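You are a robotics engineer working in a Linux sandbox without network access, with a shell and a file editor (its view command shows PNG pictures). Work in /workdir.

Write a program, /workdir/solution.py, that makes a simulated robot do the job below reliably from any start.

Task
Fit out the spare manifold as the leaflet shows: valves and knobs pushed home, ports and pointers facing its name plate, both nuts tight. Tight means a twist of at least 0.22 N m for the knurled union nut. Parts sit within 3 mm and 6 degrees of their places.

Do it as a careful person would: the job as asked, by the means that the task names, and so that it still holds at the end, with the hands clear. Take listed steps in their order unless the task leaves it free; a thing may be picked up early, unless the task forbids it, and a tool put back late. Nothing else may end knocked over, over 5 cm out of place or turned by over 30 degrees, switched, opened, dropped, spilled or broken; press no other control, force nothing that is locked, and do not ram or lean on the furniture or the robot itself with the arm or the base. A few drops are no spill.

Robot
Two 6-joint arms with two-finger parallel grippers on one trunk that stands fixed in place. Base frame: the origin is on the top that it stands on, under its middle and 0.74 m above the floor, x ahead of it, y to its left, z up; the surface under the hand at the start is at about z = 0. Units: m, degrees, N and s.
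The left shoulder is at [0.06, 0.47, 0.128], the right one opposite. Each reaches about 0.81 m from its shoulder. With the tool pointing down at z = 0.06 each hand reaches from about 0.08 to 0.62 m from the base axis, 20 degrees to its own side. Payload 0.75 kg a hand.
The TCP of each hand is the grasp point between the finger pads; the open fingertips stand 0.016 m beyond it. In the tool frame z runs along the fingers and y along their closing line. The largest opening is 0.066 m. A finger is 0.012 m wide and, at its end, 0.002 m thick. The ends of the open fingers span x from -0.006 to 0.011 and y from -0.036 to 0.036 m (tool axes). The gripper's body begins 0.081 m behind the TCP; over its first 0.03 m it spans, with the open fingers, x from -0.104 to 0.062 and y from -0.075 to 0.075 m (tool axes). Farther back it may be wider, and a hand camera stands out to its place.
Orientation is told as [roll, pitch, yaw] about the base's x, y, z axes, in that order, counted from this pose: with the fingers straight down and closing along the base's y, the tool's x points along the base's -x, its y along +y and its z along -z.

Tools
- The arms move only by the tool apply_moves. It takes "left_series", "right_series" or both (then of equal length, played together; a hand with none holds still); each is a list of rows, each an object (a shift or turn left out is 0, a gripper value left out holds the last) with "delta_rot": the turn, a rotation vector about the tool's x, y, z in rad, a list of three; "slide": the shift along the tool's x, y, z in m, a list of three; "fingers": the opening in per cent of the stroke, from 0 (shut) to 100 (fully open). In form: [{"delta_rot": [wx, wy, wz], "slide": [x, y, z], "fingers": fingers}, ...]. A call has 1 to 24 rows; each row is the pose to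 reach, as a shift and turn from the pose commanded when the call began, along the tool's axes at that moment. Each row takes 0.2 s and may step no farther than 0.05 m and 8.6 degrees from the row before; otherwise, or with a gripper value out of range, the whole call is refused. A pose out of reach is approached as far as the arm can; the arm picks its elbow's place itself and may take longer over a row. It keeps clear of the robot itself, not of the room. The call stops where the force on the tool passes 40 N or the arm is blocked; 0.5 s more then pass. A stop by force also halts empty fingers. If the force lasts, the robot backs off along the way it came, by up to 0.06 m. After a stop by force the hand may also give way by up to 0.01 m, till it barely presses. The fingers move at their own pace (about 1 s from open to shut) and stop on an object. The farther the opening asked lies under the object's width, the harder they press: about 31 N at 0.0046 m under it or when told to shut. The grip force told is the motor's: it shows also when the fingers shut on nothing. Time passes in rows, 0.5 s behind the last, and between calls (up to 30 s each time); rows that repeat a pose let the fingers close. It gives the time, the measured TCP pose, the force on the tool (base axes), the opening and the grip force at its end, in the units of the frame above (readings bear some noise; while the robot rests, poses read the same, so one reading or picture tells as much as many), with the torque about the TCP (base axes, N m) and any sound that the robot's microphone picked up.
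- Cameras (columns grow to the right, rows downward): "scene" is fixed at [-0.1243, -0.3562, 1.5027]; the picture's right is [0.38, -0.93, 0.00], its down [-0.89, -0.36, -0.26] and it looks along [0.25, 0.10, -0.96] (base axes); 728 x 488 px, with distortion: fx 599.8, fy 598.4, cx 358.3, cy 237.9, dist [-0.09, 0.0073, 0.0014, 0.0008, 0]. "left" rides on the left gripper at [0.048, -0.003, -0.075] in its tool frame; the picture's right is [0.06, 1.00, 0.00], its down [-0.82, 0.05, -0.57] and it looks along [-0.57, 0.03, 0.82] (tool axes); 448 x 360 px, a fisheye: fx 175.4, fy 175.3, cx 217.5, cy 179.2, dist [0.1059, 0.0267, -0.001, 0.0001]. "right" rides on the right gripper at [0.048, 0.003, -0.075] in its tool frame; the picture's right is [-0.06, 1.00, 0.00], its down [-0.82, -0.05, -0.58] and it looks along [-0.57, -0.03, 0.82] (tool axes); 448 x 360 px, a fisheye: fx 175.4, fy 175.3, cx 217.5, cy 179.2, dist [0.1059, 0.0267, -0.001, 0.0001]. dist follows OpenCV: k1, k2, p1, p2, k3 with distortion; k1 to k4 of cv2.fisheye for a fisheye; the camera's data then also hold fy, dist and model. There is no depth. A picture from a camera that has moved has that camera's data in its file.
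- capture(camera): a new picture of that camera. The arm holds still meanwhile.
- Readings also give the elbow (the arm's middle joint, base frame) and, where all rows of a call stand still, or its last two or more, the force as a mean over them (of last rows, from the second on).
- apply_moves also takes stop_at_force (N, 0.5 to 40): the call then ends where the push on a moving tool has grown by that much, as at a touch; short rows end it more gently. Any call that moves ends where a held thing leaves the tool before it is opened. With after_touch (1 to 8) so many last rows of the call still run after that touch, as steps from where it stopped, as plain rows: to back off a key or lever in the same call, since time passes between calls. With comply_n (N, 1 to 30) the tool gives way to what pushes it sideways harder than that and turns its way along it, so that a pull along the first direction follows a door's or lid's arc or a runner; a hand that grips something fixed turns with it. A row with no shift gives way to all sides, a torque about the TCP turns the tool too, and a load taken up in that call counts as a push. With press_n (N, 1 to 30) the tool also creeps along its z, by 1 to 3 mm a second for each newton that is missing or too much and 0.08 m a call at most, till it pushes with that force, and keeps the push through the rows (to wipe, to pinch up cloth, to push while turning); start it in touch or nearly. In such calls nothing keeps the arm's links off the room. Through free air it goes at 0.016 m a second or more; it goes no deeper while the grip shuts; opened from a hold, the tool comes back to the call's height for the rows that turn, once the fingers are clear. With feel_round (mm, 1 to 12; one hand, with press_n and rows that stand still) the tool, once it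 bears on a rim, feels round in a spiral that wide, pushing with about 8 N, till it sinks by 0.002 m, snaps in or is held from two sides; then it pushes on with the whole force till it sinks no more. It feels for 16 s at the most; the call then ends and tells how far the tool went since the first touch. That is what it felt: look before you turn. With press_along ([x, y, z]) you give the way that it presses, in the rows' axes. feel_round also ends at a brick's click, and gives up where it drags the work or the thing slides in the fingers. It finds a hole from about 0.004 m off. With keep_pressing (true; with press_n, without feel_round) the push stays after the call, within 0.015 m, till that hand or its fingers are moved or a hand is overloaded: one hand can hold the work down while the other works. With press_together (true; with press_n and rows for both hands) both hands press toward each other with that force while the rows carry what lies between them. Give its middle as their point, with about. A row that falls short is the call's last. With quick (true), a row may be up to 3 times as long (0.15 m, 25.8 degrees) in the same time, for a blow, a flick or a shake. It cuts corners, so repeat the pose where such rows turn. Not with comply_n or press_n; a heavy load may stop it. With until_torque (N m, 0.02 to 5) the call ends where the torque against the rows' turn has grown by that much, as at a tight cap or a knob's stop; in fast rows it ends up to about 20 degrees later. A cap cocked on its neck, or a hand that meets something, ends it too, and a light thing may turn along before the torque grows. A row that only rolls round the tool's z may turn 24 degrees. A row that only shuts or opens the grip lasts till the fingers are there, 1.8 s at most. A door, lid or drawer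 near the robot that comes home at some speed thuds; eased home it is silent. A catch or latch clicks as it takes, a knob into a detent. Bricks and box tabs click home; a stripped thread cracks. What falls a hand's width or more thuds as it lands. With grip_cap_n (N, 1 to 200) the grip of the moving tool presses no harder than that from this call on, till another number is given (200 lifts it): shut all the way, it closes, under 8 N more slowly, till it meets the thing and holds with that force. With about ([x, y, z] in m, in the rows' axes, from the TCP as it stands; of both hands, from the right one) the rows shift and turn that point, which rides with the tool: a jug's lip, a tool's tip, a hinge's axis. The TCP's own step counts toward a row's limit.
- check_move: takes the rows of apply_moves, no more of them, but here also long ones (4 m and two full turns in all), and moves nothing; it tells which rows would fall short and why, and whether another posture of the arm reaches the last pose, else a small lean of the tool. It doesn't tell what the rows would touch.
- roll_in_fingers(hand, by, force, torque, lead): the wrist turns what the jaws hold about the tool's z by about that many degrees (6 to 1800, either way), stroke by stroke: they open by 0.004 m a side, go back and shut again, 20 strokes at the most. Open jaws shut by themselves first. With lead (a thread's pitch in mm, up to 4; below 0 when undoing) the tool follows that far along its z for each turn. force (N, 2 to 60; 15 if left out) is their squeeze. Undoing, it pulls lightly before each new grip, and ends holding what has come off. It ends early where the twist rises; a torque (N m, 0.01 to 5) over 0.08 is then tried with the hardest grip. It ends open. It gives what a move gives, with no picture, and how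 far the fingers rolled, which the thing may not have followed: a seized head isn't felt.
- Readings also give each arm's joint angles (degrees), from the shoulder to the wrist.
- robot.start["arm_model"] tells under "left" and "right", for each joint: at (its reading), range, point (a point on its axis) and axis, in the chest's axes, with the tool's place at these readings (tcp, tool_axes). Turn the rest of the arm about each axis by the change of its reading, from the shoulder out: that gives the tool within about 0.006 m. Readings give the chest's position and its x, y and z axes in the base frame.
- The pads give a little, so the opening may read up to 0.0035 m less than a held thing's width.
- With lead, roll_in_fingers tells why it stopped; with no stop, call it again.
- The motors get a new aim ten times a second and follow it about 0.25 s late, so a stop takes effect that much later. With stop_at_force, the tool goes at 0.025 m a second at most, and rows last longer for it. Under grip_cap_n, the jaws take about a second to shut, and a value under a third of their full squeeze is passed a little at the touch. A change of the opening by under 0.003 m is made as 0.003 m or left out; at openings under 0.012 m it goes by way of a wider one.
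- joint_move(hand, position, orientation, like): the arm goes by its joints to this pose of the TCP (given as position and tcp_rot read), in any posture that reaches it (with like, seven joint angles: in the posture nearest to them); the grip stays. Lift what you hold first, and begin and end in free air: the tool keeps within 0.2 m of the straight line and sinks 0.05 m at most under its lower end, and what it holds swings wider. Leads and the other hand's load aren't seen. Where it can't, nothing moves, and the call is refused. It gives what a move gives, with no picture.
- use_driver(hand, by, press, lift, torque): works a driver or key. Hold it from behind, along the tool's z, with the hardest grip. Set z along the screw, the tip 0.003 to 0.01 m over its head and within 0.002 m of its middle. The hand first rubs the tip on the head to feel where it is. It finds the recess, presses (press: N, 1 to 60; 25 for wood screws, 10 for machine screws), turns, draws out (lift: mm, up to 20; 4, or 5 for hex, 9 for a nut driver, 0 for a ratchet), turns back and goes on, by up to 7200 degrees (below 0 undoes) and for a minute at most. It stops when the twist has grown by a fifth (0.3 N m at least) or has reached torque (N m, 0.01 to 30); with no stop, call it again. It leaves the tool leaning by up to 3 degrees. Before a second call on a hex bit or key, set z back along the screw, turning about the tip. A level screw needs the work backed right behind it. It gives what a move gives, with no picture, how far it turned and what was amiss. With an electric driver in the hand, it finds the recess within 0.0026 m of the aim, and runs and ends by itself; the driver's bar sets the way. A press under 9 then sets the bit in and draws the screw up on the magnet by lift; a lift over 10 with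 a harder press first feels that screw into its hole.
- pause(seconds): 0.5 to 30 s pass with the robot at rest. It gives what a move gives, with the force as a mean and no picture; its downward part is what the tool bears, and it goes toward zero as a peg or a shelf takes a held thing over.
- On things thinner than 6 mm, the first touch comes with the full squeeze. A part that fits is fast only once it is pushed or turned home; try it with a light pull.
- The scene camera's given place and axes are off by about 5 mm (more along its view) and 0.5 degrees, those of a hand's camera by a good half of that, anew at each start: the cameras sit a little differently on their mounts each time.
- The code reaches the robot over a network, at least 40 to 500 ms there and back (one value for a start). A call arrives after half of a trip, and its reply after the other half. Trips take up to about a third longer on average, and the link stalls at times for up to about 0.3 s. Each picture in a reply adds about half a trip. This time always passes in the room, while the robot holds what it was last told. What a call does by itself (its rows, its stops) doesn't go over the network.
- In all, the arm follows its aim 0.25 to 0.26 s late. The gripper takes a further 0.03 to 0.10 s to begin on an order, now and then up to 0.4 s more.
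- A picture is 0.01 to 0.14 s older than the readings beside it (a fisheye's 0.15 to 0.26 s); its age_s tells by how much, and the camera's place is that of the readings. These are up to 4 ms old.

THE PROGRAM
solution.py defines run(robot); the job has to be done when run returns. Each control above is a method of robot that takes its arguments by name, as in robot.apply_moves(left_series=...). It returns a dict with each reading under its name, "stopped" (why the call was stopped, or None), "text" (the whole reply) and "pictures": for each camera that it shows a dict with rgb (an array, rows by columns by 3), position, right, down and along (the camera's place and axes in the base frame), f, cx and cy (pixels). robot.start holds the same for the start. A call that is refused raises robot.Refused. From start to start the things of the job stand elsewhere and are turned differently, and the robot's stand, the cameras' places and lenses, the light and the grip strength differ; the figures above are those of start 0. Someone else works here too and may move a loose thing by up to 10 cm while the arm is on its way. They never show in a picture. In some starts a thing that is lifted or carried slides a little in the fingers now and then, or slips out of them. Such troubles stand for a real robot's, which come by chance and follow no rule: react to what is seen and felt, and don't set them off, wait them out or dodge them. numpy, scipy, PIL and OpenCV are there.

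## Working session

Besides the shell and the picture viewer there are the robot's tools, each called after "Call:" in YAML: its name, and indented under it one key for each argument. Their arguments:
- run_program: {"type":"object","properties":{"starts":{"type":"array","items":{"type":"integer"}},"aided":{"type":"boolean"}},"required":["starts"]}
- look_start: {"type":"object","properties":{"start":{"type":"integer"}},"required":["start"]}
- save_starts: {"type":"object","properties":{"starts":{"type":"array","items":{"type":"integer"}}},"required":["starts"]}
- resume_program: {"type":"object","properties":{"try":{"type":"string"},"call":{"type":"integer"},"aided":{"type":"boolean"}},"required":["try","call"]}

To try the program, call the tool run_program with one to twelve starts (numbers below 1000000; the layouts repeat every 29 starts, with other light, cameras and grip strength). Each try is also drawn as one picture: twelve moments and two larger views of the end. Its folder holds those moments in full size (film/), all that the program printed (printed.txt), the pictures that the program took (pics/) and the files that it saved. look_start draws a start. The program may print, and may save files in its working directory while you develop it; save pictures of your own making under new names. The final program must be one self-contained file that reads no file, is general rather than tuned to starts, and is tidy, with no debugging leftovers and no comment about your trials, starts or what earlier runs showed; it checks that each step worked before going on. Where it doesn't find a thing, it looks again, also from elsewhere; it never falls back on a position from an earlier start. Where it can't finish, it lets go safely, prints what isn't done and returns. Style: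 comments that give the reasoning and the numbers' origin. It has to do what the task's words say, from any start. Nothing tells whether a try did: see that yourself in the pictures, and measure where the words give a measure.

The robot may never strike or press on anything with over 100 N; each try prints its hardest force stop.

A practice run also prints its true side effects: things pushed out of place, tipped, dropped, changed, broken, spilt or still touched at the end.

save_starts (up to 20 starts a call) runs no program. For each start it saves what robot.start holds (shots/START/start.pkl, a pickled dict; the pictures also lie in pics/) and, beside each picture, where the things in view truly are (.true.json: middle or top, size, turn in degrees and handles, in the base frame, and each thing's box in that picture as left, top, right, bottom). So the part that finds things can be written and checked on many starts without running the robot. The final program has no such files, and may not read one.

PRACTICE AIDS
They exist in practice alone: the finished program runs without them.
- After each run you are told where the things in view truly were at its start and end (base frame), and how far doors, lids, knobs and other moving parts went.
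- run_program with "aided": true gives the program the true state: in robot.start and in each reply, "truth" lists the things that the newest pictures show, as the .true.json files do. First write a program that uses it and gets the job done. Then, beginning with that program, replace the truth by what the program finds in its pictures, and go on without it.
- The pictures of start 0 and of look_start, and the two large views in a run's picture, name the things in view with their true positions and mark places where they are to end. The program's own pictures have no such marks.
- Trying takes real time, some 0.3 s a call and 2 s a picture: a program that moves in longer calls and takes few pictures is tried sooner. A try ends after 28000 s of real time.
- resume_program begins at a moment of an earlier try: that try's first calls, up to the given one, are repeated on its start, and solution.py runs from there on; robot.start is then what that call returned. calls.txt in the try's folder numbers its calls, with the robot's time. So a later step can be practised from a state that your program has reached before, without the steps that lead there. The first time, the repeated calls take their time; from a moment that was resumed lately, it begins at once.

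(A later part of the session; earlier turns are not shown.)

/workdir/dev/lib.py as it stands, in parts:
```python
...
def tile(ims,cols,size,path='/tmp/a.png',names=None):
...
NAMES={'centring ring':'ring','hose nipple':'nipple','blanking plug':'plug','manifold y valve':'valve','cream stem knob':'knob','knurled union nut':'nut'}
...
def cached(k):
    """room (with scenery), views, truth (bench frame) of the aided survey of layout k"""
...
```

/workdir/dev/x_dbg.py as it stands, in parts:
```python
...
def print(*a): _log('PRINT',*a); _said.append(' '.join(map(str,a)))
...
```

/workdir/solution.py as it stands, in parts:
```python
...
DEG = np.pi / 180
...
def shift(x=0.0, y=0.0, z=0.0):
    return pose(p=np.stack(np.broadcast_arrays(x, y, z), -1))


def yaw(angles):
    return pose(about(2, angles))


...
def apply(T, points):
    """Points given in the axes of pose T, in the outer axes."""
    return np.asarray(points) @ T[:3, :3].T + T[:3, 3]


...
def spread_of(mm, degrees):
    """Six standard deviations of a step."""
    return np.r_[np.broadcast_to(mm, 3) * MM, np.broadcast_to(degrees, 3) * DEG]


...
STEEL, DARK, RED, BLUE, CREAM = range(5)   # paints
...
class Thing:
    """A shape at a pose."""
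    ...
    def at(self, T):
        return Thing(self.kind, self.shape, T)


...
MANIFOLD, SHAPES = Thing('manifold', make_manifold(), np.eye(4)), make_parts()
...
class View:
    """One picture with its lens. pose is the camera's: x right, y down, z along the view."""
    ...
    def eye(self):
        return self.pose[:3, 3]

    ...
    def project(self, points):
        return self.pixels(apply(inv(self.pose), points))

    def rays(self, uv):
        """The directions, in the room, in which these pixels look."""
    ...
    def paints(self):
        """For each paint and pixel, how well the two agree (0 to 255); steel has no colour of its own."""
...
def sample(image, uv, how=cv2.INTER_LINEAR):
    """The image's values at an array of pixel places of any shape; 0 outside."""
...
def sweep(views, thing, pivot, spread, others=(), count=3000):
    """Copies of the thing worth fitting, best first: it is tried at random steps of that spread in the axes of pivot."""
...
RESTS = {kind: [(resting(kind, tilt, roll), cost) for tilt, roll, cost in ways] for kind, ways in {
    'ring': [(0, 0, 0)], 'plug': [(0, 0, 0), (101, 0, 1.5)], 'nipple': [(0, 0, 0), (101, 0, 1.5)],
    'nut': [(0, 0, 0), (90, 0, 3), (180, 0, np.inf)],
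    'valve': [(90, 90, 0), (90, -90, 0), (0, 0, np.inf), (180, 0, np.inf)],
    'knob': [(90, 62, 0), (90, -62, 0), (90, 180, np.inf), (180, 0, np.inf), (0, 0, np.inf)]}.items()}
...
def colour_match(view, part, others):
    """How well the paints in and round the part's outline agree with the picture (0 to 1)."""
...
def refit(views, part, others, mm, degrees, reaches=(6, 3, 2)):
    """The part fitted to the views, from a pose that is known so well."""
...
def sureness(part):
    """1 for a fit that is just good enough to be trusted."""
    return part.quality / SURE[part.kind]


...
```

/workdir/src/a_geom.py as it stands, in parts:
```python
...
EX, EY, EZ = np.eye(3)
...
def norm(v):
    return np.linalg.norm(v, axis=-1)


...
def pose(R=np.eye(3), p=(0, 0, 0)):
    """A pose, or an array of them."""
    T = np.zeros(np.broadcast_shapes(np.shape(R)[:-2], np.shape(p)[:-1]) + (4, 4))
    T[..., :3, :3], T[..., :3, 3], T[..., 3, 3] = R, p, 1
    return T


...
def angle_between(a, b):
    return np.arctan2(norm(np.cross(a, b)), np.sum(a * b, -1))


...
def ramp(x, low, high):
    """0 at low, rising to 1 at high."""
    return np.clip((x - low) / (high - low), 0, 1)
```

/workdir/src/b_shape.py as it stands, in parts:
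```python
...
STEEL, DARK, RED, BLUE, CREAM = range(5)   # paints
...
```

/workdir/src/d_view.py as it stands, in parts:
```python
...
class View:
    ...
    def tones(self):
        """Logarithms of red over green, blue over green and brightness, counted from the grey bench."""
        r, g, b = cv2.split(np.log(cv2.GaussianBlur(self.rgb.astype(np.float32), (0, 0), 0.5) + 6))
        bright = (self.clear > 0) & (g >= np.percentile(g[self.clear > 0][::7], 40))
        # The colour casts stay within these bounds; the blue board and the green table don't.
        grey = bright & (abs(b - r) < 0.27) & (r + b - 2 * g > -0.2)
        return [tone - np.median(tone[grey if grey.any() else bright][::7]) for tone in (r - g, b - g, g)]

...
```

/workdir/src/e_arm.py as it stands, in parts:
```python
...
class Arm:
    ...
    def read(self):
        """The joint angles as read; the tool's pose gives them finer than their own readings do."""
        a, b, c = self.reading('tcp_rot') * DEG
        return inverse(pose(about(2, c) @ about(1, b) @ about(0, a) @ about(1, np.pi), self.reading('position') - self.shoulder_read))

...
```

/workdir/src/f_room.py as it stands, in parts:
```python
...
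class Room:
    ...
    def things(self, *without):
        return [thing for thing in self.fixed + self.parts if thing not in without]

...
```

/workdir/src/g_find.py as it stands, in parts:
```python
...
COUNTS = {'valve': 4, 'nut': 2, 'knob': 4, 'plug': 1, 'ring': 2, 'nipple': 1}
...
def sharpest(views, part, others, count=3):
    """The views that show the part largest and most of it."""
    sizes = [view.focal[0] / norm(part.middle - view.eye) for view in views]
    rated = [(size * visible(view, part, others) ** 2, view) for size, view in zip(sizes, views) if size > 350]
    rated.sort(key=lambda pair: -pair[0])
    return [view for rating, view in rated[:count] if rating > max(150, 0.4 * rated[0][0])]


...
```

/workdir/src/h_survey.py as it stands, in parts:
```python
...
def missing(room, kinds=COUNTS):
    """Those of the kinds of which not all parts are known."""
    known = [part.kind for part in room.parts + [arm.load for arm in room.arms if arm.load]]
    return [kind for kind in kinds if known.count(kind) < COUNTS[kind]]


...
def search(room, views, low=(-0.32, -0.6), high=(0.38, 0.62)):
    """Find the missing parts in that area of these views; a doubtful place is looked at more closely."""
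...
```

```bash
cd /workdir; cat src/i_plan.py; grep -n "class Thing" -A42 src/b_shape.py; ls dev cache | head -150 | tr '\n' ' '
```

```text
# ---------------------------------------------------------------------------------------------
# Planning: which hand takes a part, by which grasp, and where it sets it down.
# ---------------------------------------------------------------------------------------------

BACK, LIFT = 0.055, 0.05                       # the hand comes and goes along its z; a part is lifted straight up
NARROW, WIDE = 8 * MM, 16 * MM                 # how much wider than the part the fingers open
# The round bands by which a part can be held, in mm: place along its axis (or another), width, how
# far the fingertips reach past that axis; and a cost for those that hold it less well.
BANDS = {'ring': [(0, 26, 3.5, 0), (0, 26, 2.5, 0.8)], 'nut': [(15, 40, 8, 0), (17, 40, 4, 1), (10, 40, 4, 1)],
         'plug': [(25, 13.9, 8, 0), (25, 13.9, 4.5, 0.6), (33, 13.9, 4.5, 1.2)],
         'nipple': [(25, 13.4, 8, 0), (25, 13.4, 4.5, 0.6), (32, 13, 4.5, 1.2)],
         'valve': [(14, 30, 8, 0), (7, 30, 7, 0.6), (14, 30, 3.5, 1), (70, 30, 7, 0.8), (44, 28, 7, 1.5, SIDE_PORT)],
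         'knob': [(7, 28.8, 5.5, 0), (7, 28.8, 3.5, 1), (-12, 9.5, 4.5, 1.5)]}
GRASP = np.dtype([('pose', float, (4, 4)), ('band', float, (4, 4)), ('width', float), ('cost', float)])
TURNS = np.arange(-165, 181, 15) * DEG


def grasp_table(poses, width, band=np.eye(4), cost=0.0):
    """Grasps as records: the tool's and the band's poses in the part's axes, the band's width, and the cost."""
    table = np.zeros(len(poses), GRASP)
    table['pose'], table['band'], table['width'], table['cost'] = poses, band, width, cost
    return table


@functools.cache
def grasps_of(kind):
    """The fingers close across a band, from any side and at any lean to its axis, wherever they clear the part itself."""
    side, lean = (a.ravel() for a in np.meshgrid(TURNS, TURNS))
    part, tables = [Thing(kind, SHAPES[kind], np.eye(4))], []
    for height, width, reach, cost, *axis in BANDS[kind]:
        band = (axis[0] if axis else np.eye(4)) @ shift(z=height * MM)
        poses = band @ yaw(side) @ pitch(np.pi + lean) @ shift(-PAD_X * MM, 0, (reach - TIP_Z) * MM)
        # A lean above 0 puts the camera on the side of the part's foot, where it sees less of the seat.
        table = grasp_table(poses, width * MM, band, cost + 0.3 * ramp(abs(lean), 0, np.pi / 2) * (1 + (lean > 0)))
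        for wider, back, least in ((0, 0, -0.3), (NARROW, 0, 2), (NARROW, 12, 2), (NARROW, 24, 2)):
            hand = np.vstack([fingers_at(width * MM + wider), BODY])
            table = table[gaps(placed(table['pose'] @ shift(z=-back * MM), hand), part, bench=False).min(1) > least * MM]
        tables.append(table)
    return np.concatenate(tables)


def hold_costs(arm, poses, grasps, things, lift=LIFT):
    """What it costs to hold a part at each of the poses (rows) by each of the grasps (columns); inf where it can't be."""
    tools = (poses[:, None] @ grasps['pose']).reshape(-1, 4, 4)
    widths = np.tile(grasps['width'], len(poses)) + NARROW
    cost = np.full(len(tools), np.inf)
    downward = np.flatnonzero(tools[:, 2, 2] < 0.05)
    for some in np.array_split(downward, len(downward) // 400 + 1):
        q = arm.solve(tools[some])
        some, q = some[joint_margin(q) > 0], q[joint_margin(q) > 0]
        some = some[arm.room_at(q, widths[some], things) > 0.3 * MM]
        # The way in along the tool's z, and the way up.
        way = np.concatenate([tools[some, None] @ shift(z=-BACK * np.array([0.07, 0.25, 0.6, 1])),
                              shift(z=lift * np.array([0.4, 1])) @ tools[some, None]], 1)
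        q = arm.solve(way)
        spare = arm.room_at(q, widths[some, None], things).min(1)
        smooth = np.ptp(q, axis=1).max(1) < 40 * DEG
        total = strain(q).max(1) + 4 * ramp(spare, 9 * MM, 0) ** 2 + 0.6 * ramp(tools[some, 2, 2], -1, 0)
        total += 3 * ramp(arm.leeway(q[:, 0]), 15 * MM, 0)
        cost[some] = np.where(smooth & (spare > 0.3 * MM), total, np.inf)
    return cost.reshape(len(poses), len(grasps))


def holds_of(room, part, things):
    """Each arm with the best grasps by which it can take the part, the taking added to their cost."""
    holds = []
    for arm in room.arms:
        grasps = grasps_of(part.kind).copy()
        grasps['cost'] += hold_costs(arm, part.pose[None], grasps, things)[0]
        if not on_bench(part):                 # the shut fingers must not take hold of its seat as well
            grasps['cost'][gaps(placed(part.pose @ grasps['pose'], fingers_at(grasps['width'])), things).min(1) < 0] = np.inf
        for R in part.failed:
            alike = np.trace(R.T @ part.pose[:3, :3] @ grasps['pose'][:, :3, :3], axis1=1, axis2=2)
            grasps['cost'] += 2 * ramp(alike, 2, 2.9)                # from 60 down to 18 degrees apart
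        grasps = grasps[np.argsort(grasps['cost'])[:150]]
        holds.append((arm, grasps[np.isfinite(grasps['cost'])]))
    return holds


def taking_cost(holds, rank=0):
    """The cost of the best grasp, or of the one that has so many better ones."""
    return np.sort(np.concatenate([np.full(rank + 1, np.inf), *(grasps['cost'] for _, grasps in holds)]))[rank]


class Goals:
    """Poses at which a part is to be let go, each with a cost. On a seat, it first touches
    higher up by entry, and has gone in far enough when it is no higher than by play."""

    def __init__(self, poses, costs, entry=0.0, play=np.inf):
        self.poses, self.costs, self.entry, self.play = poses, costs, entry, play

    def rate(self, arm, grasps, things, higher=0.0):
        return hold_costs(arm, shift(z=higher) @ self.poses, grasps, things, self.entry + 0.018) + self.costs[:, None] + grasps['cost']


class Plan:
    def __init__(self, cost=np.inf, arm=None, grasp=None, goals=None):
        self.cost, self.arm, self.grasp, self.goals = cost, arm, grasp, goals


def cheapest(plans):
    return min(plans, key=lambda plan: plan.cost, default=Plan())


def direct_plan(room, holds, goals, things):
    """The best way to one of the goals; holds lists the arms, each with the grasps that it could have."""
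    plans = []
    for arm, grasps in holds:
        costs = goals.rate(arm, grasps, things).min(0, initial=np.inf)
        if len(costs):
            plans.append(Plan(costs.min() + 0.3 * (arm is not room.working), arm, grasps[costs.argmin()], goals))
    return cheapest(plans)


def free_places(room, kind, things, count=300):
    """Random places on the bare bench where such a part could be put down; half of them lie where both hands reach."""
    ways = [(rest @ yaw(roll * is_round(kind)), cost) for rest, cost in RESTS[kind] if np.isfinite(cost) for roll in TURNS]
    # As a last resort, a part that has slid is lowered from straight above, as far as it or the fingers allow.
    ways += [(shift(z=gap) @ grounded(arm.load.at(pitch(np.pi) @ arm.load.pose)), 30 + 300 * gap)
             for arm in room.arms if arm.load for gap in (0, 6 * MM, 16 * MM)] * len(TURNS)
    poses, costs = (np.array(column) for column in zip(*(ways[i] for i in room.random.integers(len(ways), size=4 * count))))
    # The bench ends 0.3 m in front of the manifold.
    x, y, turned = room.random.uniform((-0.2, -0.42, -np.pi), (0.2, 0.42, np.pi), (4 * count, 3)).T
    y[::2] = y[::2] / 3 + room.arms[0].base[1, 3]
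    poses = shift(x, y) @ yaw(turned) @ poses
    outline = placed(poses, SHAPES[kind].skin[::3, :3]) * (1, 1, 0)
    spare = np.minimum(*(gaps(outline + z * EZ, things, bench=False).min(1) for z in (3 * MM, 30 * MM)))
    free = np.flatnonzero(spare > 10 * MM)[:count]
    return Goals(poses[free], costs[free] + ramp(spare[free], 20 * MM, 10 * MM))


def staging_plan(room, kind, holds, goals, things):
    """The best way to put a part down so that it can be taken on to the goals, by either hand and a new grasp."""
    places = free_places(room, kind, things)
    there = np.min([places.rate(arm, grasps, things).min(1, initial=np.inf) for arm, grasps in holds], 0)
    shoulder = min((arm.shoulder[:3, 3] for arm in room.arms), key=lambda at: norm(at - goals.poses[0, :3, 3]))
    too_far = 20 * np.maximum(norm(places.poses[:, :3, 3] - shoulder) - 0.52, 0)
    best = np.argsort(there + too_far)[:min(np.isfinite(there).sum(), 40)]
    onward = [15 + too_far[best]]                # where no grasp leads on, it has at least come nearer
    for arm in room.arms:
        take = hold_costs(arm, places.poses[best], grasps_of(kind), things)
        used = np.flatnonzero(np.isfinite(take).any(0))
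        onward.append((take[:, used] + goals.rate(arm, grasps_of(kind)[used], things).min(0)).min(1, initial=np.inf))
    # Each further grasp is one more chance of a slip.
    return direct_plan(room, holds, Goals(places.poses[best], places.costs[best] + np.min(onward, 0) + 2), things)


def plan_for(room, kind, holds, goals, things):
    plan = direct_plan(room, holds, goals, things)
    return plan if plan.cost < 6 else cheapest([plan, staging_plan(room, kind, holds, goals, things)])
183:class Thing:
184-    """A shape at a pose."""
185-
186-    def __init__(self, kind, shape, T):
187-        self.kind, self.shape, self.pose = kind, shape, T
188-        self.failed = []                       # the tool's turns in the grasps that went wrong where it lies
189-        self.troubles, self.looked_after = 0, False
190-
191-    @property
192-    def middle(self):
193-        return apply(self.pose, self.shape.bounds[0])
194-
195-    @property
196-    def radius(self):
197-        return norm(self.shape.bounds[1])
198-
199-    @property
200-    def skin(self):
201-        return apply(self.pose, self.shape.skin[:, :3])
202-
203-    def at(self, T):
204-        return Thing(self.kind, self.shape, T)
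205-
206-
207-def first_hits(things, eye, rays, grow=0.0):
208-    """How far along each ray the nearest of the things lies; inf where it meets none."""
209-    found = np.full(len(rays), np.inf)
210-    for thing in things:
211-        way, radius = thing.middle - eye, thing.radius + 2 * abs(grow)
212-        near = np.flatnonzero(way @ way - np.maximum(rays @ way, 0) ** 2 < radius ** 2)
213-        if len(near):
214-            R = thing.pose[:3, :3]
215-            depths = thing.shape.depths((eye - thing.pose[:3, 3]) @ R, rays[near] @ R, grow)
216-            found[near] = np.minimum(found[near], depths.min(1, initial=np.inf))
217-    return found
218-
219-
220-def hidden(things, eye, points, grow=0.0):
221-    """Which of the points the things hide from the eye."""
222-    return first_hits(things, eye, unit(points - eye), grow) < norm(points - eye) - 0.8 * MM
223-
224-
225-def gaps(spheres, things, bench=True):
cache: 0.pkl 1.pkl 10.pkl 11.pkl 12.pkl 13.pkl 14.pkl 15.pkl 16.pkl 17.pkl 18.pkl 19.pkl 2.pkl 20.pkl 21.pkl 22.pkl 23.pkl 24.pkl 25.pkl 26.pkl 27.pkl 28.pkl 29.pkl 3.pkl 35.pkl 37.pkl 38.pkl 39.pkl 4.pkl 40.pkl 41.pkl 42.pkl 43.pkl 44.pkl 45.pkl 46.pkl 47.pkl 48.pkl 49.pkl 5.pkl 50.pkl 51.pkl 55.pkl 57.pkl 59.pkl 6.pkl 60.pkl 61.pkl 62.pkl 63.pkl 65.pkl 7.pkl 8.pkl 81.pkl 9.pkl 91.pkl 96.pkl held held_022_start29.pkl held_022_start35.pkl held_022_start37.pkl held_022_start44.pkl held_022_start48.pkl held_022_start51.pkl held_024_start59.pkl held_024_start60.pkl held_024_start61.pkl held_024_start62.pkl held_024_start63.pkl held_024_start65.pkl held_024_start96.pkl insp_025_start39.pkl insp_026_start57.pkl insp_029_start117.pkl insp_030_start126.pkl insp_030_start128.pkl insp_030_start144.pkl parts0.pkl parts1.pkl parts10.pkl parts11.pkl parts12.pkl parts13.pkl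 parts14.pkl parts15.pkl parts16.pkl parts17.pkl parts18.pkl parts19.pkl parts2.pkl parts20.pkl parts21.pkl parts22.pkl parts23.pkl parts24.pkl parts25.pkl parts26.pkl parts27.pkl parts28.pkl parts3.pkl parts4.pkl parts5.pkl parts6.pkl parts7.pkl parts8.pkl parts9.pkl  dev: ba.py ba_finger.py ba_man.py ba_part.py base.py both.sh build.py calls.py cam.py d.sh harvest.py harvest2.py held.py kerr.py kerr2.py kin.py lag.py lastlook.py lib.py man.pkl mk.sh mkcache.py mont.py ortho.py pic.py poses.pkl press.py rp.py shots.py snap.py sub.py summ.py t1.py t2.py t20.py t21.py t22.py t23.py t24.py t25.py t26.py 
```

```bash
cd /workdir; export OMP_NUM_THREADS=1; cat runs/041_start406/pics/795_left.json | tr -d ' \n'; echo; cat dev/lastlook.py | head -60; cat > /tmp/t80.py <<'E'
import sys,json,cv2,numpy as np
sys.path.insert(0,'/workdir')
import solution as S
from solution import *
def load(n):
    j=json.load(open(f'/workdir/runs/041_start406/pics/{n}.json')); j['rgb']=cv2.imread(f'/workdir/runs/041_start406/pics/{n}.png')[...,::-1].copy()
    return View(j)
for n in '795_left 811_left 826_left 806_left 808_left 800_left 841_left 855_left 868_left 883_left 897_left'.split():
    v=load(n)
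    red=v.paints[RED].astype(float)*(np.hypot(*(np.indices(v.clear.shape)-np.array([120,217])[:,None,None]))<50)
    if red.sum()<1: print(n,'none'); continue
    uv=np.array([(red*np.arange(448)).sum(),(red*np.arange(360)[:,None]).sum()])/red.sum()
    r=v.rays(uv[None])[0]; p=v.eye+r*(0.012-v.eye[2])/r[2]
    best=None
    for rest,_ in RESTS['knob'][:2]:
        for t in range(0,360,30):
            g=Thing('knob',SHAPES['knob'],yaw(t*DEG)@rest)
            g=g.at(shift(*(p-apply(g.pose,np.array([0.018,0,0.007])))[:2])@g.pose)
            for s in sweep([v],g,shift(*g.middle),spread_of((5,5,4),12),[],1000)[:1]:
                f=refit([v],s,[],4,10)
                if best is None or f.share>best.share: best=f
    print(n,'share %.2f colour %.2f sure %.2f'%(best.share,colour_match(v,best,[]),sureness(best)), 'clipped', np.mean(sample(v.rgb,v.project(best.skin)).max(-1)>=250).round(2))
E
python /tmp/t80.py
```

```text
{"position":[0.1075,0.2205,0.1512],"right":[-0.4513,-0.8371,0.3091],"down":[-0.8629,0.4977,0.0878],"along":[-0.2274,-0.2272,-0.9469],"f":175.4,"cx":217.5,"cy":179.2,"fy":175.3,"dist":[0.1059,0.0267,-0.001,0.0001],"model":"fisheye","age_s":0.253}
import glob,re,collections,sys,numpy as np
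np.set_printoptions(precision=1,suppress=True,linewidth=200)
R=collections.defaultdict(list); f=lambda s:np.array(s.split(),float)
for r in sorted(glob.glob('/workdir/runs/%s_start*'%sys.argv[1])):
    st=None
    for l in open(r+'/dbg.txt'):
        m=re.search(r'take (left|right) (\w+).*?err\[(.*?)\].*toolz \[(.*?)\]',l)
        if m: st=[m.group(2),f(m.group(3))[2],f(m.group(4))[2]]
        m=re.search(r'last look .*?err\[(.*?)\]',l)
        if m and st: st.append(f(m.group(1))[2])
        m=re.search(r'closed in \[(.*?)\]',l)
        if m and st and len(st)==4: st.append(f(m.group(1))[2])
        m=re.search(r'held .*vs plan \[(.*?)\]',l)
        if m and st and len(st)==5:
            if st[2]<-.85: R[st[0]].append((st[1],st[3],f(m.group(1))[2]+st[4],r[-7:],l.split()[0]))
            st=None
for k,v in R.items():
    a=np.array([x[:3] for x in v]); print(k,len(a),'inspect z err, last z err, held z: mean',a.mean(0),'sd',a.std(0),'corr(last-inspect,held) %.2f'%np.corrcoef(a[:,1]-a[:,0],a[:,2])[0,1],'sd if last unused %.1f'%np.std(a[:,2]-(a[:,1]-a[:,0])), 'half %.1f'%np.std(a[:,2]-.5*(a[:,1]-a[:,0])),[x for x in v if abs(x[2])>3.5][:3])
795_left share 0.42 colour 0.34 sure 0.43 clipped 0.58
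811_left share 0.35 colour 0.37 sure 0.39 clipped 0.51
826_left share 0.29 colour 0.25 sure 0.22 clipped 0.52
806_left share 0.42 colour 0.48 sure 0.61 clipped 0.44
808_left share 0.68 colour 0.89 sure 1.83 clipped 0.0
800_left share 0.37 colour 0.39 sure 0.44 clipped 0.4
841_left share 0.37 colour 0.30 sure 0.33 clipped 0.39
855_left share 0.50 colour 0.35 sure 0.53 clipped 0.55
868_left share 0.71 colour 0.88 sure 1.89 clipped 0.0
883_left share 0.70 colour 0.88 sure 1.86 clipped 0.0
897_left share 0.34 colour 0.09 sure 0.10 clipped 0.0
```

```bash
cd /workdir; export OMP_NUM_THREADS=1; cat > /tmp/t81.py <<'E'
import glob,cv2,numpy as np,os
R=[];seen=set()
for r in sorted(glob.glob('/workdir/runs/*_start*'))[::-1]:
    st=r.split('start')[1]
    if st in seen: continue
    for cam in ('left','right'):
        fs=sorted(glob.glob(r+'/pics/*_%s.png'%cam))
        if len(fs)<25: continue
        seen.add(st)
        fs=fs[::max(1,len(fs)//25)]
        c=[np.mean(cv2.imread(f)[40:150,140:300].min(-1)>=245) for f in fs]
        R.append((np.mean(c),np.percentile(c,85),os.path.basename(r),cam))
R.sort(reverse=True); print(len(R))
for x in R[:16]: print('%.2f %.2f %s %s'%x)
print(np.percentile([x[0] for x in R],[50,75,90,95]))
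im=cv2.imread('/workdir/runs/041_start406/pics/826_left.png')[...,::-1]
print(im[125,190:245:3].tolist()); print(im[100,200:225:2].tolist())
E
python /tmp/t81.py; grep -c "knob was not where" runs/*/printed.txt | grep -v ":0"
```

```text
221
0.21 0.54 041_start406 left
0.15 0.32 030_start126 right
0.03 0.04 032_start209 left
0.03 0.06 024_start65 left
0.03 0.01 035_start164 right
0.02 0.04 041_start406 right
0.02 0.05 033_start217 right
0.02 0.03 026_start55 left
0.01 0.03 027_start114 right
0.01 0.02 026_start57 left
0.01 0.04 028_start112 right
0.01 0.03 027_start109 left
0.01 0.02 030_start137 left
0.01 0.03 028_start112 left
0.01 0.03 022_start29 left
0.01 0.02 040_start350 left
[0.00293706 0.00528206 0.00850895 0.01356018]
[[242, 246, 234], [196, 201, 188], [177, 180, 157], [217, 218, 166], [254, 253, 209], [254, 255, 241], [254, 255, 254], [255, 254, 255], [255, 255, 255], [255, 255, 254], [255, 255, 255], [252, 253, 253], [254, 255, 255], [253, 255, 253], [255, 254, 235], [255, 225, 201], [252, 255, 246], [246, 253, 241], [249, 254, 244]]
[[251, 253, 245], [245, 253, 240], [232, 242, 225], [212, 221, 203], [196, 201, 185], [192, 195, 165], [255, 255, 213], [254, 255, 239], [255, 255, 255], [255, 255, 255], [253, 252, 252], [255, 255, 255], [255, 255, 251]]
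runs/020_start5/printed.txt:1
runs/031_start203/printed.txt:1
runs/041_start406/printed.txt:6
```

```bash
cd /workdir; cat dev/both.sh; cat dev/t3.py; cat dev/sub.py; cat dev/mk.sh; sed -n 1,40p dev/lib.py
```

```text
#!/bin/bash
# both.sh script: runs it on the even and odd layouts in parallel
export OMP_NUM_THREADS=1; cd /workdir/dev
python $1 /tmp/p1 $(seq 0 2 28) > /tmp/o1 2>&1 &  python $1 /tmp/p2 $(seq 1 2 27) > /tmp/o2 2>&1; wait; sort -n /tmp/o1 /tmp/o2
python - <<'E'
from lib import *
if os.path.exists('/tmp/p1'):
    a=[pickle.load(open(f,'rb')) for f in ('/tmp/p1','/tmp/p2')]; ims=a[0][0]+a[1][0]; names=a[0][1]+a[1][1]
    if ims: tile(ims[:48],8,(190,190),names=names)
    os.remove('/tmp/p1')
E
"""inventory on the cached surveys; refreshes the parts cache"""
import lib
from lib import *
for k in map(int,sys.argv[2:]):
    room,V,tr=cached(k); t=time.process_time(); n=[]
    lib.close_views=lambda room,p,d,c:n.append(1) or V
    search(room,V); pickle.dump([(p.kind,p.pose) for p in room.parts],open('/workdir/cache/parts%d.pkl'%k,'wb')); line=''
    for p in room.parts:
        c=min((t for t in tr if NAMES.get(t['name'])==p.kind),key=lambda t:norm(t['at']-p.middle)); e=(p.middle-c['at'])*1e3; dt=angle_between(p.pose[:3,2],EZ)/DEG-c['tilt']
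        if norm(e)>3.5 or abs(dt)>6 and not(p.kind=='ring' and c['tilt']>170): line+=' %s[%.0f %.0f %.0f tilt %.0f/%.0f s%.2f]'%(p.kind,*e,dt+c['tilt'],c['tilt'],sureness(p))
    print(k,'close',len(n),missing(room) or '',line,'%.0fs'%(time.process_time()-t),flush=True)
import os; os.chdir('/workdir')
def sub(p,a,b):
    import glob
    if '/' not in p: p=glob.glob('src/'+p+'_*.py')[0]
    s=open(p).read(); assert s.count(a)>=1,(p,a); open(p,'w').write(s.replace(a,b))
def between(p,a,z,b):
    """replace from a up to (not including) z"""
    import glob
    if '/' not in p: p=glob.glob('src/'+p+'_*.py')[0]
    s=open(p).read(); i=s.index(a); j=s.index(z,i+1) if z else len(s); open(p,'w').write(s[:i]+b+s[j:])
#!/bin/bash
cd /workdir && python dev/build.py dev/x_dbg.py && sed -i 's/troubles=7; until=2300/troubles=14; until=2800/' solution.py && python -c "import ast;ast.parse(open('solution.py').read())"
import sys,pickle,glob,json,time,os
sys.path.insert(0,'/workdir/dev')
for _f in sorted(glob.glob('/workdir/src/*.py')): exec(compile(open(_f).read(),_f,'exec'))
np.set_printoptions(precision=2,suppress=True,linewidth=200)
SU=spread_of(1,1)
def load_log(path):
    out=[]
    with open(path+'/log.pkl','rb') as f:
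        while True:
            try: out.append(pickle.load(f))
            except EOFError: return out
def overlay(view,items,s=3,box=None,gamma=0.7,flip=False):
    im=(255*(view.rgb[...,::-1]/255.)**gamma).astype(np.uint8); im=cv2.resize(im,None,fx=s,fy=s,interpolation=cv2.INTER_CUBIC)
    for uv,col in items:
        for u in uv: cv2.circle(im,(int(round(((u[0]+.5)*s-.5)*16)),int(round(((u[1]+.5)*s-.5)*16))),12,col,-1,cv2.LINE_AA,4)
    if box is not None: im=im[int(max(0,box[1])*s):int(box[3]*s),int(max(0,box[0])*s):int(box[2]*s)]
    return im[::-1,::-1].copy() if flip else im
def tile(ims,cols,size,path='/tmp/a.png',names=None):
    out=[]
    for i,im in enumerate(ims):
        o=np.zeros((size[1],size[0],3),np.uint8)
        if im.size:
            f=min(size[0]/im.shape[1],size[1]/im.shape[0]); im=cv2.resize(im,None,fx=f,fy=f,interpolation=cv2.INTER_AREA if f<1 else cv2.INTER_CUBIC)[:size[1],:size[0]]; o[:im.shape[0],:im.shape[1]]=im
        if names: cv2.putText(o,str(names[i]),(3,14),0,.45,(0,0,255),1,cv2.LINE_AA)
        out.append(o)
    while len(out)%cols: out.append(np.zeros_like(out[0]))
    cv2.imwrite(path,np.vstack([np.hstack(out[i:i+cols]) for i in range(0,len(out),cols)]))
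class End(BaseException): pass
class Replay:
    """Plays a log back, whatever the program asks: moves return the readings before the next capture."""
    class Refused(Exception): pass
    def __init__(s,path): s.L=load_log(path); s.start=s.L[0][2]; s.i=1
    def __getattr__(s,n):
        def f(**k):
            if s.i>=len(s.L): raise End()
            m,kk,r=s.L[s.i][:3]
            if m!=n: raise End('diverged at %d: %s vs %s'%(s.i,n,m))
            s.i+=1; return r
        return f
class Kin:
```

```bash
cd /workdir; cat > dev/t82.py <<'E'
"""inventory on the cached surveys, overexposed"""
import lib
from lib import *
for k in map(int,sys.argv[2:]):
    room,V,tr=cached(k); t=time.process_time(); n=[]; rnd=np.random.default_rng(k)
    for v in V:
        if v.fisheye:
            g=rnd.uniform(235,290)/np.percentile(v.rgb[40:150,140:300].min(-1),70)
            v.rgb=(v.rgb*g).clip(0,255).astype(np.uint8); v.__dict__.pop('paints',None)
    lib.close_views=lambda room,p,d,c:n.append(1) or V
    search(room,V); line=''; sk=[]
    for p in room.parts:
        c=min((t for t in tr if NAMES.get(t['name'])==p.kind),key=lambda t:norm(t['at']-p.middle)); e=(p.middle-c['at'])*1e3; dt=angle_between(p.pose[:3,2],EZ)/DEG-c['tilt']
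        if p.kind=='knob': sk.append(sureness(p))
        if norm(e)>5 or abs(dt)>12 and not(p.kind=='ring' and c['tilt']>170): line+=' %s[%.0f %.0f %.0f tilt %.0f/%.0f s%.2f]'%(p.kind,*e,dt+c['tilt'],c['tilt'],sureness(p))
    print(k,'close',len(n),[(m,COUNTS[m]-sum(p.kind==m for p in room.parts)) for m in missing(room)] or '',line,np.round(sk,1),flush=True)
E
time sh dev/both.sh t82.py 2>&1 | cut -c1-170
```

```text
Still running in the background as job /tmp/bash_jobs.1000/9b9cba54c7d8 (pid 17246).
```

```bash
cat /tmp/bash_jobs.1000/9b9cba54c7d8/stdout; cp /tmp/bash_jobs.1000/9b9cba54c7d8/stdout /tmp/over_before.txt
```

```text
0 close 8 [('knob', 4), ('nipple', 1)]  []
1 close 5 [('knob', 1)]  nipple[89 96 -2 tilt 101/0 s0.87] [1.  1.1 0.9]
2 close 4 [('knob', 4)]  nipple[127 -162 -12 tilt 110/0 s0.98] []
3 close 4 [('knob', 2)]  [0.9 1.6]
4 close 5 [('knob', 4), ('nipple', 1)]  []
5 close 7 [('knob', 3), ('nipple', 1)]  [0.9]
6 close 8 [('knob', 4), ('nipple', 1)]  []
7 close 8 [('knob', 4), ('nipple', 1)]  []
8 close 7 [('knob', 4), ('nipple', 1)]  []
9 close 8 [('knob', 4), ('nipple', 1)]  []
10 close 8 [('knob', 4), ('nipple', 1)]  []
11 close 8 [('knob', 4), ('nipple', 1)]  []
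12 close 9 [('knob', 2), ('nipple', 1)]  [1.  0.9]
13 close 6 [('knob', 4), ('nipple', 1)]  []
14 close 8 [('knob', 4), ('nipple', 1)]  []
15 close 4 [('knob', 2)]  [1.1 1. ]
16 close 6 [('knob', 4), ('nipple', 1)]  []
17 close 8 [('knob', 3), ('nipple', 1)]  [1.1]
18 close 4 [('knob', 4)]  []
19 close 10 [('knob', 4), ('nipple', 1)]  ring[-0 -0 -2 tilt 15/0 s0.86] []
20 close 7 [('knob', 4), ('nipple', 1)]  []
21 close 6 [('knob', 4), ('nipple', 1)]  []
22 close 9 [('knob', 4), ('nipple', 1)]  []
23 close 8 [('knob', 3), ('nipple', 1)]  valve[-277 623 46 tilt 145/90 s1.11] [0.9]
24 close 8 [('knob', 4), ('nipple', 1)]  []
25 close 8 [('knob', 3), ('nipple', 1)]  [1.]
26 close 7 [('knob', 3), ('nipple', 1)]  [0.9]
27 close 9 [('nut', 1), ('knob', 4)]  nipple[273 -210 -10 tilt 101/0 s0.91] []
28 close 8 [('knob', 3), ('nipple', 1)]  [1.]
```

```bash
cd /workdir; export OMP_NUM_THREADS=1; cat > /tmp/t83.py <<'E'
import glob,cv2,numpy as np,os
R=[];seen=set()
for r in sorted(glob.glob('/workdir/runs/*_start*'))[::-1]:
    st=r.split('start')[1]
    if st in seen: continue
    for cam in ('left','right'):
        fs=sorted(glob.glob(r+'/pics/*_%s.png'%cam),key=lambda f:int(os.path.basename(f).split('_')[0]))[1:13]
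        if len(fs)<12: continue
        seen.add(st)
        ims=[cv2.imread(f) for f in fs]
        c=[np.percentile(im[40:150,140:300].min(-1),70) for im in ims[5:]]
        R.append((np.median(c),np.max(c),np.mean([im[40:320,100:340].mean() for im in ims]),os.path.basename(r),cam))
R.sort(reverse=True); print(len(R))
for x in R[:12]: print('%.0f %.0f %.0f %s %s'%x)
print(np.percentile([x[0] for x in R],[0,5,25,50,75,90,95]))
for x in R[-3:]: print('%.0f %.0f %.0f %s %s'%x)
print([x for x in R if '406' in x[3] or '126' in x[3]])
E
python /tmp/t83.py
```

```text
254
230 251 145 041_start406 left
225 254 163 030_start126 right
213 229 143 030_start137 left
212 219 136 027_start109 left
211 235 137 033_start216 left
211 224 145 024_start65 left
208 213 132 035_start160 left
207 244 147 026_start55 left
207 233 132 022_start29 left
206 228 148 032_start209 left
202 216 133 028_start112 left
201 227 145 041_start406 right
[110.   125.3  140.   155.   172.75 191.   197.35]
117 153 98 029_start121 right
113 142 88 028_start110 right
110 140 82 038_start312 right
[(np.float64(230.0), np.float64(251.0), np.float64(144.73333994708995), '041_start406', 'left'), (np.float64(225.0), np.float64(254.0), np.float64(162.65957175925925), '030_start126', 'right'), (np.float64(201.0), np.float64(227.0), np.float64(145.03540633267195), '041_start406', 'right'), (np.float64(158.0), np.float64(173.0), np.float64(105.27941178902115), '030_start126', 'left')]
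```

```bash
cd /workdir; export OMP_NUM_THREADS=1; sed -i 's/rnd.uniform(235,290)/rnd.uniform(212,250)/' dev/t82.py; cd dev; (python t82.py /tmp/p1 0 1 2 3 4 5 6 > /tmp/b1 2>&1 & python t82.py /tmp/p2 7 8 9 10 11 12 13 > /tmp/b2 2>&1; wait); cat /tmp/b1 /tmp/b2 | cut -c1-170
```

```text
0 close 8 [('knob', 1), ('nipple', 1)]  [1.  0.9 1.3]
1 close 6 [('knob', 1), ('nipple', 1)]  [1.2 1.3 1.1]
2 close 8 [('knob', 3), ('nipple', 1)]  [0.9]
3 close 3   [1.1 1.  0.9 1.5]
4 close 8 [('knob', 4), ('nipple', 1)]  []
5 close 6 [('nipple', 1)]  [1.1 1.1 1.  1.1]
6 close 4 [('knob', 2)]  nipple[59 444 -7 tilt 93/0 s0.87] [0.9 0.9]
7 close 8 [('knob', 4), ('nipple', 1)]  []
8 close 4 [('knob', 1)]  [1.  1.1 1.2]
9 close 8 [('knob', 3), ('nipple', 1)]  [0.9]
10 close 8 [('knob', 3), ('nipple', 1)]  [1.]
11 close 4 [('knob', 1)]  nipple[118 381 0 tilt 101/0 s1.03] [1.1 0.9 1.3]
12 close 8 [('knob', 1), ('nipple', 1)]  [1.2 1.1 0.9]
13 close 8 [('knob', 4), ('nipple', 1)]  []
```

```bash
cd /workdir; export OMP_NUM_THREADS=1; cat > /tmp/t84.py <<'E'
"""knob scores at known poses under glare"""
import lib
from lib import *
ims=[];names=[];R=[]
for k in map(int,sys.argv[1:]):
    room,V,tr=cached(k); rnd=np.random.default_rng(k)
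    parts=[Thing(kind,SHAPES[kind],T) for kind,T in pickle.load(open('/workdir/cache/parts%d.pkl'%k,'rb'))]; room.parts=parts
    for v in V:
        if v.fisheye:
            g=rnd.uniform(212,250)/np.percentile(v.rgb[40:150,140:300].min(-1),70)
            v.rgb=(v.rgb*g).clip(0,255).astype(np.uint8); v.__dict__.pop('paints',None)
    for p in parts:
        if p.kind=='knob':
            o=room.things(p); vs=sharpest(V,p,o); f=refit(vs,p,o,3,5)
            R.append((f.share,f.quality/max(f.share,1e-6),sureness(f)))
            if vs and len(ims)<32:
                v=vs[0]; u=v.project(p.middle).astype(int); s=np.s_[max(u[1]-25,0):u[1]+25,max(u[0]-25,0):u[0]+25]
                ims+= [v.rgb[s][...,::-1].copy(),np.dstack([v.paints[CREAM][s]]*2+[np.maximum(v.paints[CREAM][s],v.paints[RED][s])])]; names+=['%d %.2f %.2f'%(k,*R[-1][:2]),'']
R=np.array(R); print('share colour sure: mean',R.mean(0),'p10',np.percentile(R,10,0),'found',np.mean(R[:,2]>1),np.mean(R[:,2]>.85),np.mean(R[:,2]>.6))
tile(ims,8,(150,150),names=names)
E
cp /tmp/t84.py dev/t84.py; cd dev; time python t84.py 2 4 7 9 10 13 0 1 6 8
```

```text
share colour sure: mean [0.47 0.51 0.73] p10 [0.41 0.37 0.5 ] found 0.05 0.225 0.775
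real	0m4.072s
user	0m3.535s
sys	0m0.392s
```

View /tmp/a.png

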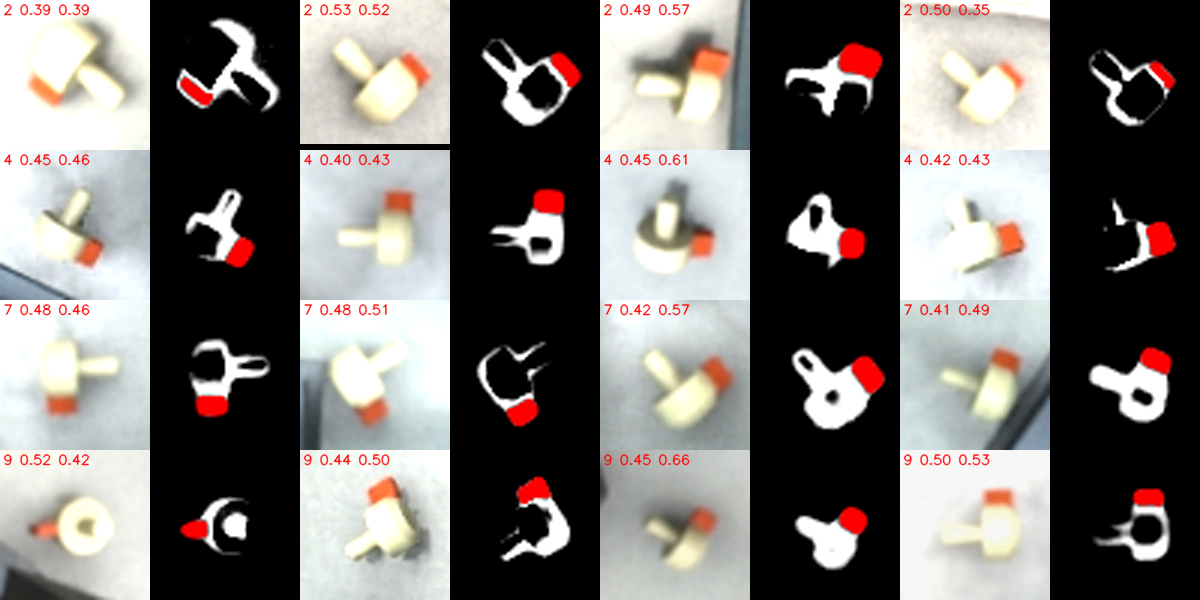

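```bash
cd /workdir; export OMP_NUM_THREADS=1; cat > /tmp/t85.py <<'E'
import lib
from lib import *
def variant(size,lo,hi,excl,soft):
    def paints(self):
        red, blue, light = self.tones()
        glare = ramp(self.rgb[..., 1].astype(np.float32), lo, hi)
        is_red = ramp(red, 0.15, 0.35) * ramp(blue + 1.3 * red, -0.2, 0)
        is_blue = ramp(blue - red, 0.55, 0.75)
        is_cream = ramp(-blue + soft*glare, 0.06, 0.13) * ramp(blue, -0.7, -0.5) * ramp(red, -0.1, -0.04) * (1 - is_red)
        if size: is_cream = np.maximum(is_cream, glare * (1-is_red)* cv2.morphologyEx(np.maximum(is_cream,is_red), cv2.MORPH_CLOSE, cv2.getStructuringElement(cv2.MORPH_ELLIPSE,(size,size)) if excl else np.ones((size, size))))
        is_dark = ramp(-light, 0.7, 1.1) * ramp(abs(blue - red), 0.35, 0.2)
        layers = [is_dark, is_red, is_blue, is_cream]
        return (255 * np.array([1 - np.max(layers, 0), *layers])).astype(np.uint8)
    return paints
D=[]
for k in (2,4,7,9,10,13,0,1,6,8,11,12):
    room,V,tr=cached(k); room.parts=[Thing(kind,SHAPES[kind],T) for kind,T in pickle.load(open('/workdir/cache/parts%d.pkl'%k,'rb'))]
    for p in room.parts:
        if p.kind in('knob','nipple','ring','plug'): o=room.things(p); D.append((p,o,sharpest(V,p,o),k))
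import copy
for rng in (None,(212,250)):
  E_=[]
  for p,o,vs,k in D:
    rnd=np.random.default_rng(k); W=[]
    for v in vs:
        v=copy.copy(v)
        if v.fisheye and rng: v.rgb=(v.rgb*(rnd.uniform(*rng)/np.percentile(v.rgb[40:150,140:300].min(-1),70))).clip(0,255).astype(np.uint8)
        W.append(v)
    E_.append((p,o,W))
  for var in [(0,240,250,0,0),(21,240,250,0,0),(31,240,250,0,0),(31,240,250,1,0),(21,240,250,0,.04),(31,240,250,0,.04),(31,225,245,0,0)]:
    f=variant(*var); R={}; t=time.time()
    for p,o,W in E_:
        for v in W: v.__dict__['paints']=f(v)
        s=refit(W,p,o,3,5); R.setdefault(p.kind,[]).append((sureness(s),norm(s.middle-p.middle)*1e3))
        for v in W: v.__dict__.pop('paints')
    print(rng,var,' '.join('%s %.2f p10 %.2f err %.1f|'%(k,np.mean(np.array(r)[:,0]),np.percentile(np.array(r)[:,0],10),np.mean(np.array(r)[:,1])) for k,r in sorted(R.items())),'%.0fs'%(time.time()-t),flush=True)
E
cp /tmp/t85.py dev/t85.py; cd dev; time python t85.py
```

```text
None (0, 240, 250, 0, 0) knob 1.22 p10 1.06 err 0.6| nipple 1.24 p10 1.12 err 0.9| plug 1.37 p10 1.19 err 0.4| ring 1.26 p10 1.04 err 0.8| 4s
None (21, 240, 250, 0, 0) knob 1.25 p10 1.12 err 0.6| nipple 1.24 p10 1.12 err 0.9| plug 1.37 p10 1.19 err 0.4| ring 1.26 p10 1.04 err 0.8| 4s
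None (31, 240, 250, 0, 0) knob 1.26 p10 1.12 err 0.6| nipple 1.24 p10 1.12 err 0.9| plug 1.37 p10 1.19 err 0.4| ring 1.26 p10 1.04 err 0.8| 4s
None (31, 240, 250, 1, 0) knob 1.26 p10 1.12 err 0.6| nipple 1.24 p10 1.12 err 0.9| plug 1.37 p10 1.19 err 0.4| ring 1.26 p10 1.04 err 0.8| 8s
None (21, 240, 250, 0, 0.04) knob 1.28 p10 1.14 err 0.6| nipple 1.23 p10 1.12 err 0.9| plug 1.37 p10 1.19 err 0.4| ring 1.26 p10 1.04 err 0.8| 5s
None (31, 240, 250, 0, 0.04) knob 1.28 p10 1.14 err 0.6| nipple 1.23 p10 1.12 err 0.9| plug 1.37 p10 1.19 err 0.4| ring 1.26 p10 1.04 err 0.8| 5s
None (31, 225, 245, 0, 0) knob 1.26 p10 1.11 err 0.6| nipple 1.24 p10 1.12 err 0.9| plug 1.37 p10 1.19 err 0.4| ring 1.26 p10 1.04 err 0.8| 5s
(212, 250) (0, 240, 250, 0, 0) knob 0.74 p10 0.45 err 0.8| nipple 1.22 p10 1.12 err 1.2| plug 1.37 p10 1.20 err 0.4| ring 1.26 p10 1.08 err 0.9| 5s
(212, 250) (21, 240, 250, 0, 0) knob 1.03 p10 0.66 err 0.9| nipple 1.22 p10 1.12 err 1.2| plug 1.37 p10 1.20 err 0.4| ring 1.26 p10 1.08 err 0.9| 5s
(212, 250) (31, 240, 250, 0, 0) knob 1.04 p10 0.75 err 0.9| nipple 1.22 p10 1.12 err 1.2| plug 1.37 p10 1.20 err 0.4| ring 1.26 p10 1.08 err 0.9| 5s
(212, 250) (31, 240, 250, 1, 0) knob 1.06 p10 0.71 err 0.9| nipple 1.22 p10 1.12 err 1.2| plug 1.37 p10 1.20 err 0.4| ring 1.26 p10 1.08 err 0.9| 9s
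(212, 250) (21, 240, 250, 0, 0.04) knob 1.18 p10 0.90 err 1.0| nipple 1.21 p10 1.12 err 1.2| plug 1.37 p10 1.20 err 0.4| ring 1.26 p10 1.08 err 0.9| 5s
(212, 250) (31, 240, 250, 0, 0.04) knob 1.19 p10 0.95 err 1.0| nipple 1.21 p10 1.12 err 1.2| plug 1.37 p10 1.20 err 0.4| ring 1.26 p10 1.08 err 0.9| 5s
(212, 250) (31, 225, 245, 0, 0) knob 1.05 p10 0.76 err 0.9| nipple 1.22 p10 1.12 err 1.2| plug 1.37 p10 1.20 err 0.4| ring 1.26 p10 1.08 err 0.9| 5s
real	1m17.466s
user	1m15.845s
sys	0m0.627s
```

```bash
cd /workdir/dev; export OMP_NUM_THREADS=1; python - <<'E'
s=open('t85.py').read()
s=s.replace("* (1 - is_red)\n","* (1 - is_red) * (1 - excl * ramp(self.rgb[..., 2].astype(np.float32), 245, 253))\n")
s=s.replace("cv2.getStructuringElement(cv2.MORPH_ELLIPSE,(size,size)) if excl else np.ones","np.ones")
s=s.replace("[(0,240,250,0,0),(21,240,250,0,0),(31,240,250,0,0),(31,240,250,1,0),(21,240,250,0,.04),(31,240,250,0,.04),(31,225,245,0,0)]","[(31,240,250,0,.04),(31,240,250,1,.04),(31,240,250,1,.055),(41,240,250,1,.04)]")
s=s.replace("(None,(212,250))","(None,(212,250),(235,290))")
open('t85.py','w').write(s)
E
python t85.py
```

```text
None (31, 240, 250, 0, 0.04) knob 1.28 p10 1.14 err 0.6| nipple 1.23 p10 1.12 err 0.9| plug 1.37 p10 1.19 err 0.4| ring 1.26 p10 1.04 err 0.8| 5s
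None (31, 240, 250, 1, 0.04) knob 1.28 p10 1.14 err 0.6| nipple 1.24 p10 1.12 err 0.9| plug 1.37 p10 1.19 err 0.4| ring 1.26 p10 1.04 err 0.8| 5s
None (31, 240, 250, 1, 0.055) knob 1.28 p10 1.14 err 0.6| nipple 1.24 p10 1.12 err 0.9| plug 1.37 p10 1.19 err 0.4| ring 1.26 p10 1.04 err 0.8| 5s
None (41, 240, 250, 1, 0.04) knob 1.28 p10 1.14 err 0.6| nipple 1.24 p10 1.12 err 0.9| plug 1.37 p10 1.19 err 0.4| ring 1.26 p10 1.04 err 0.8| 5s
(212, 250) (31, 240, 250, 0, 0.04) knob 1.19 p10 0.95 err 1.0| nipple 1.21 p10 1.12 err 1.2| plug 1.37 p10 1.20 err 0.4| ring 1.26 p10 1.08 err 0.9| 5s
(212, 250) (31, 240, 250, 1, 0.04) knob 1.19 p10 0.92 err 1.0| nipple 1.22 p10 1.12 err 1.2| plug 1.37 p10 1.20 err 0.4| ring 1.26 p10 1.08 err 0.9| 5s
(212, 250) (31, 240, 250, 1, 0.055) knob 1.22 p10 0.99 err 1.0| nipple 1.22 p10 1.12 err 1.2| plug 1.37 p10 1.20 err 0.4| ring 1.26 p10 1.08 err 0.9| 5s
(212, 250) (41, 240, 250, 1, 0.04) knob 1.20 p10 0.96 err 1.0| nipple 1.22 p10 1.12 err 1.2| plug 1.37 p10 1.20 err 0.4| ring 1.26 p10 1.08 err 0.9| 5s
(235, 290) (31, 240, 250, 0, 0.04) knob 0.89 p10 0.49 err 1.2| nipple 1.05 p10 0.93 err 1.5| plug 1.33 p10 1.12 err 0.6| ring 1.18 p10 0.94 err 1.2| 5s
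(235, 290) (31, 240, 250, 1, 0.04) knob 0.89 p10 0.49 err 1.2| nipple 1.05 p10 0.93 err 1.5| plug 1.33 p10 1.12 err 0.6| ring 1.18 p10 0.94 err 1.2| 5s
(235, 290) (31, 240, 250, 1, 0.055) knob 0.93 p10 0.55 err 1.2| nipple 1.05 p10 0.92 err 1.5| plug 1.33 p10 1.12 err 0.6| ring 1.18 p10 0.94 err 1.2| 5s
(235, 290) (41, 240, 250, 1, 0.04) knob 0.90 p10 0.57 err 1.2| nipple 1.05 p10 0.93 err 1.5| plug 1.33 p10 1.12 err 0.6| ring 1.18 p10 0.94 err 1.2| 5s
```

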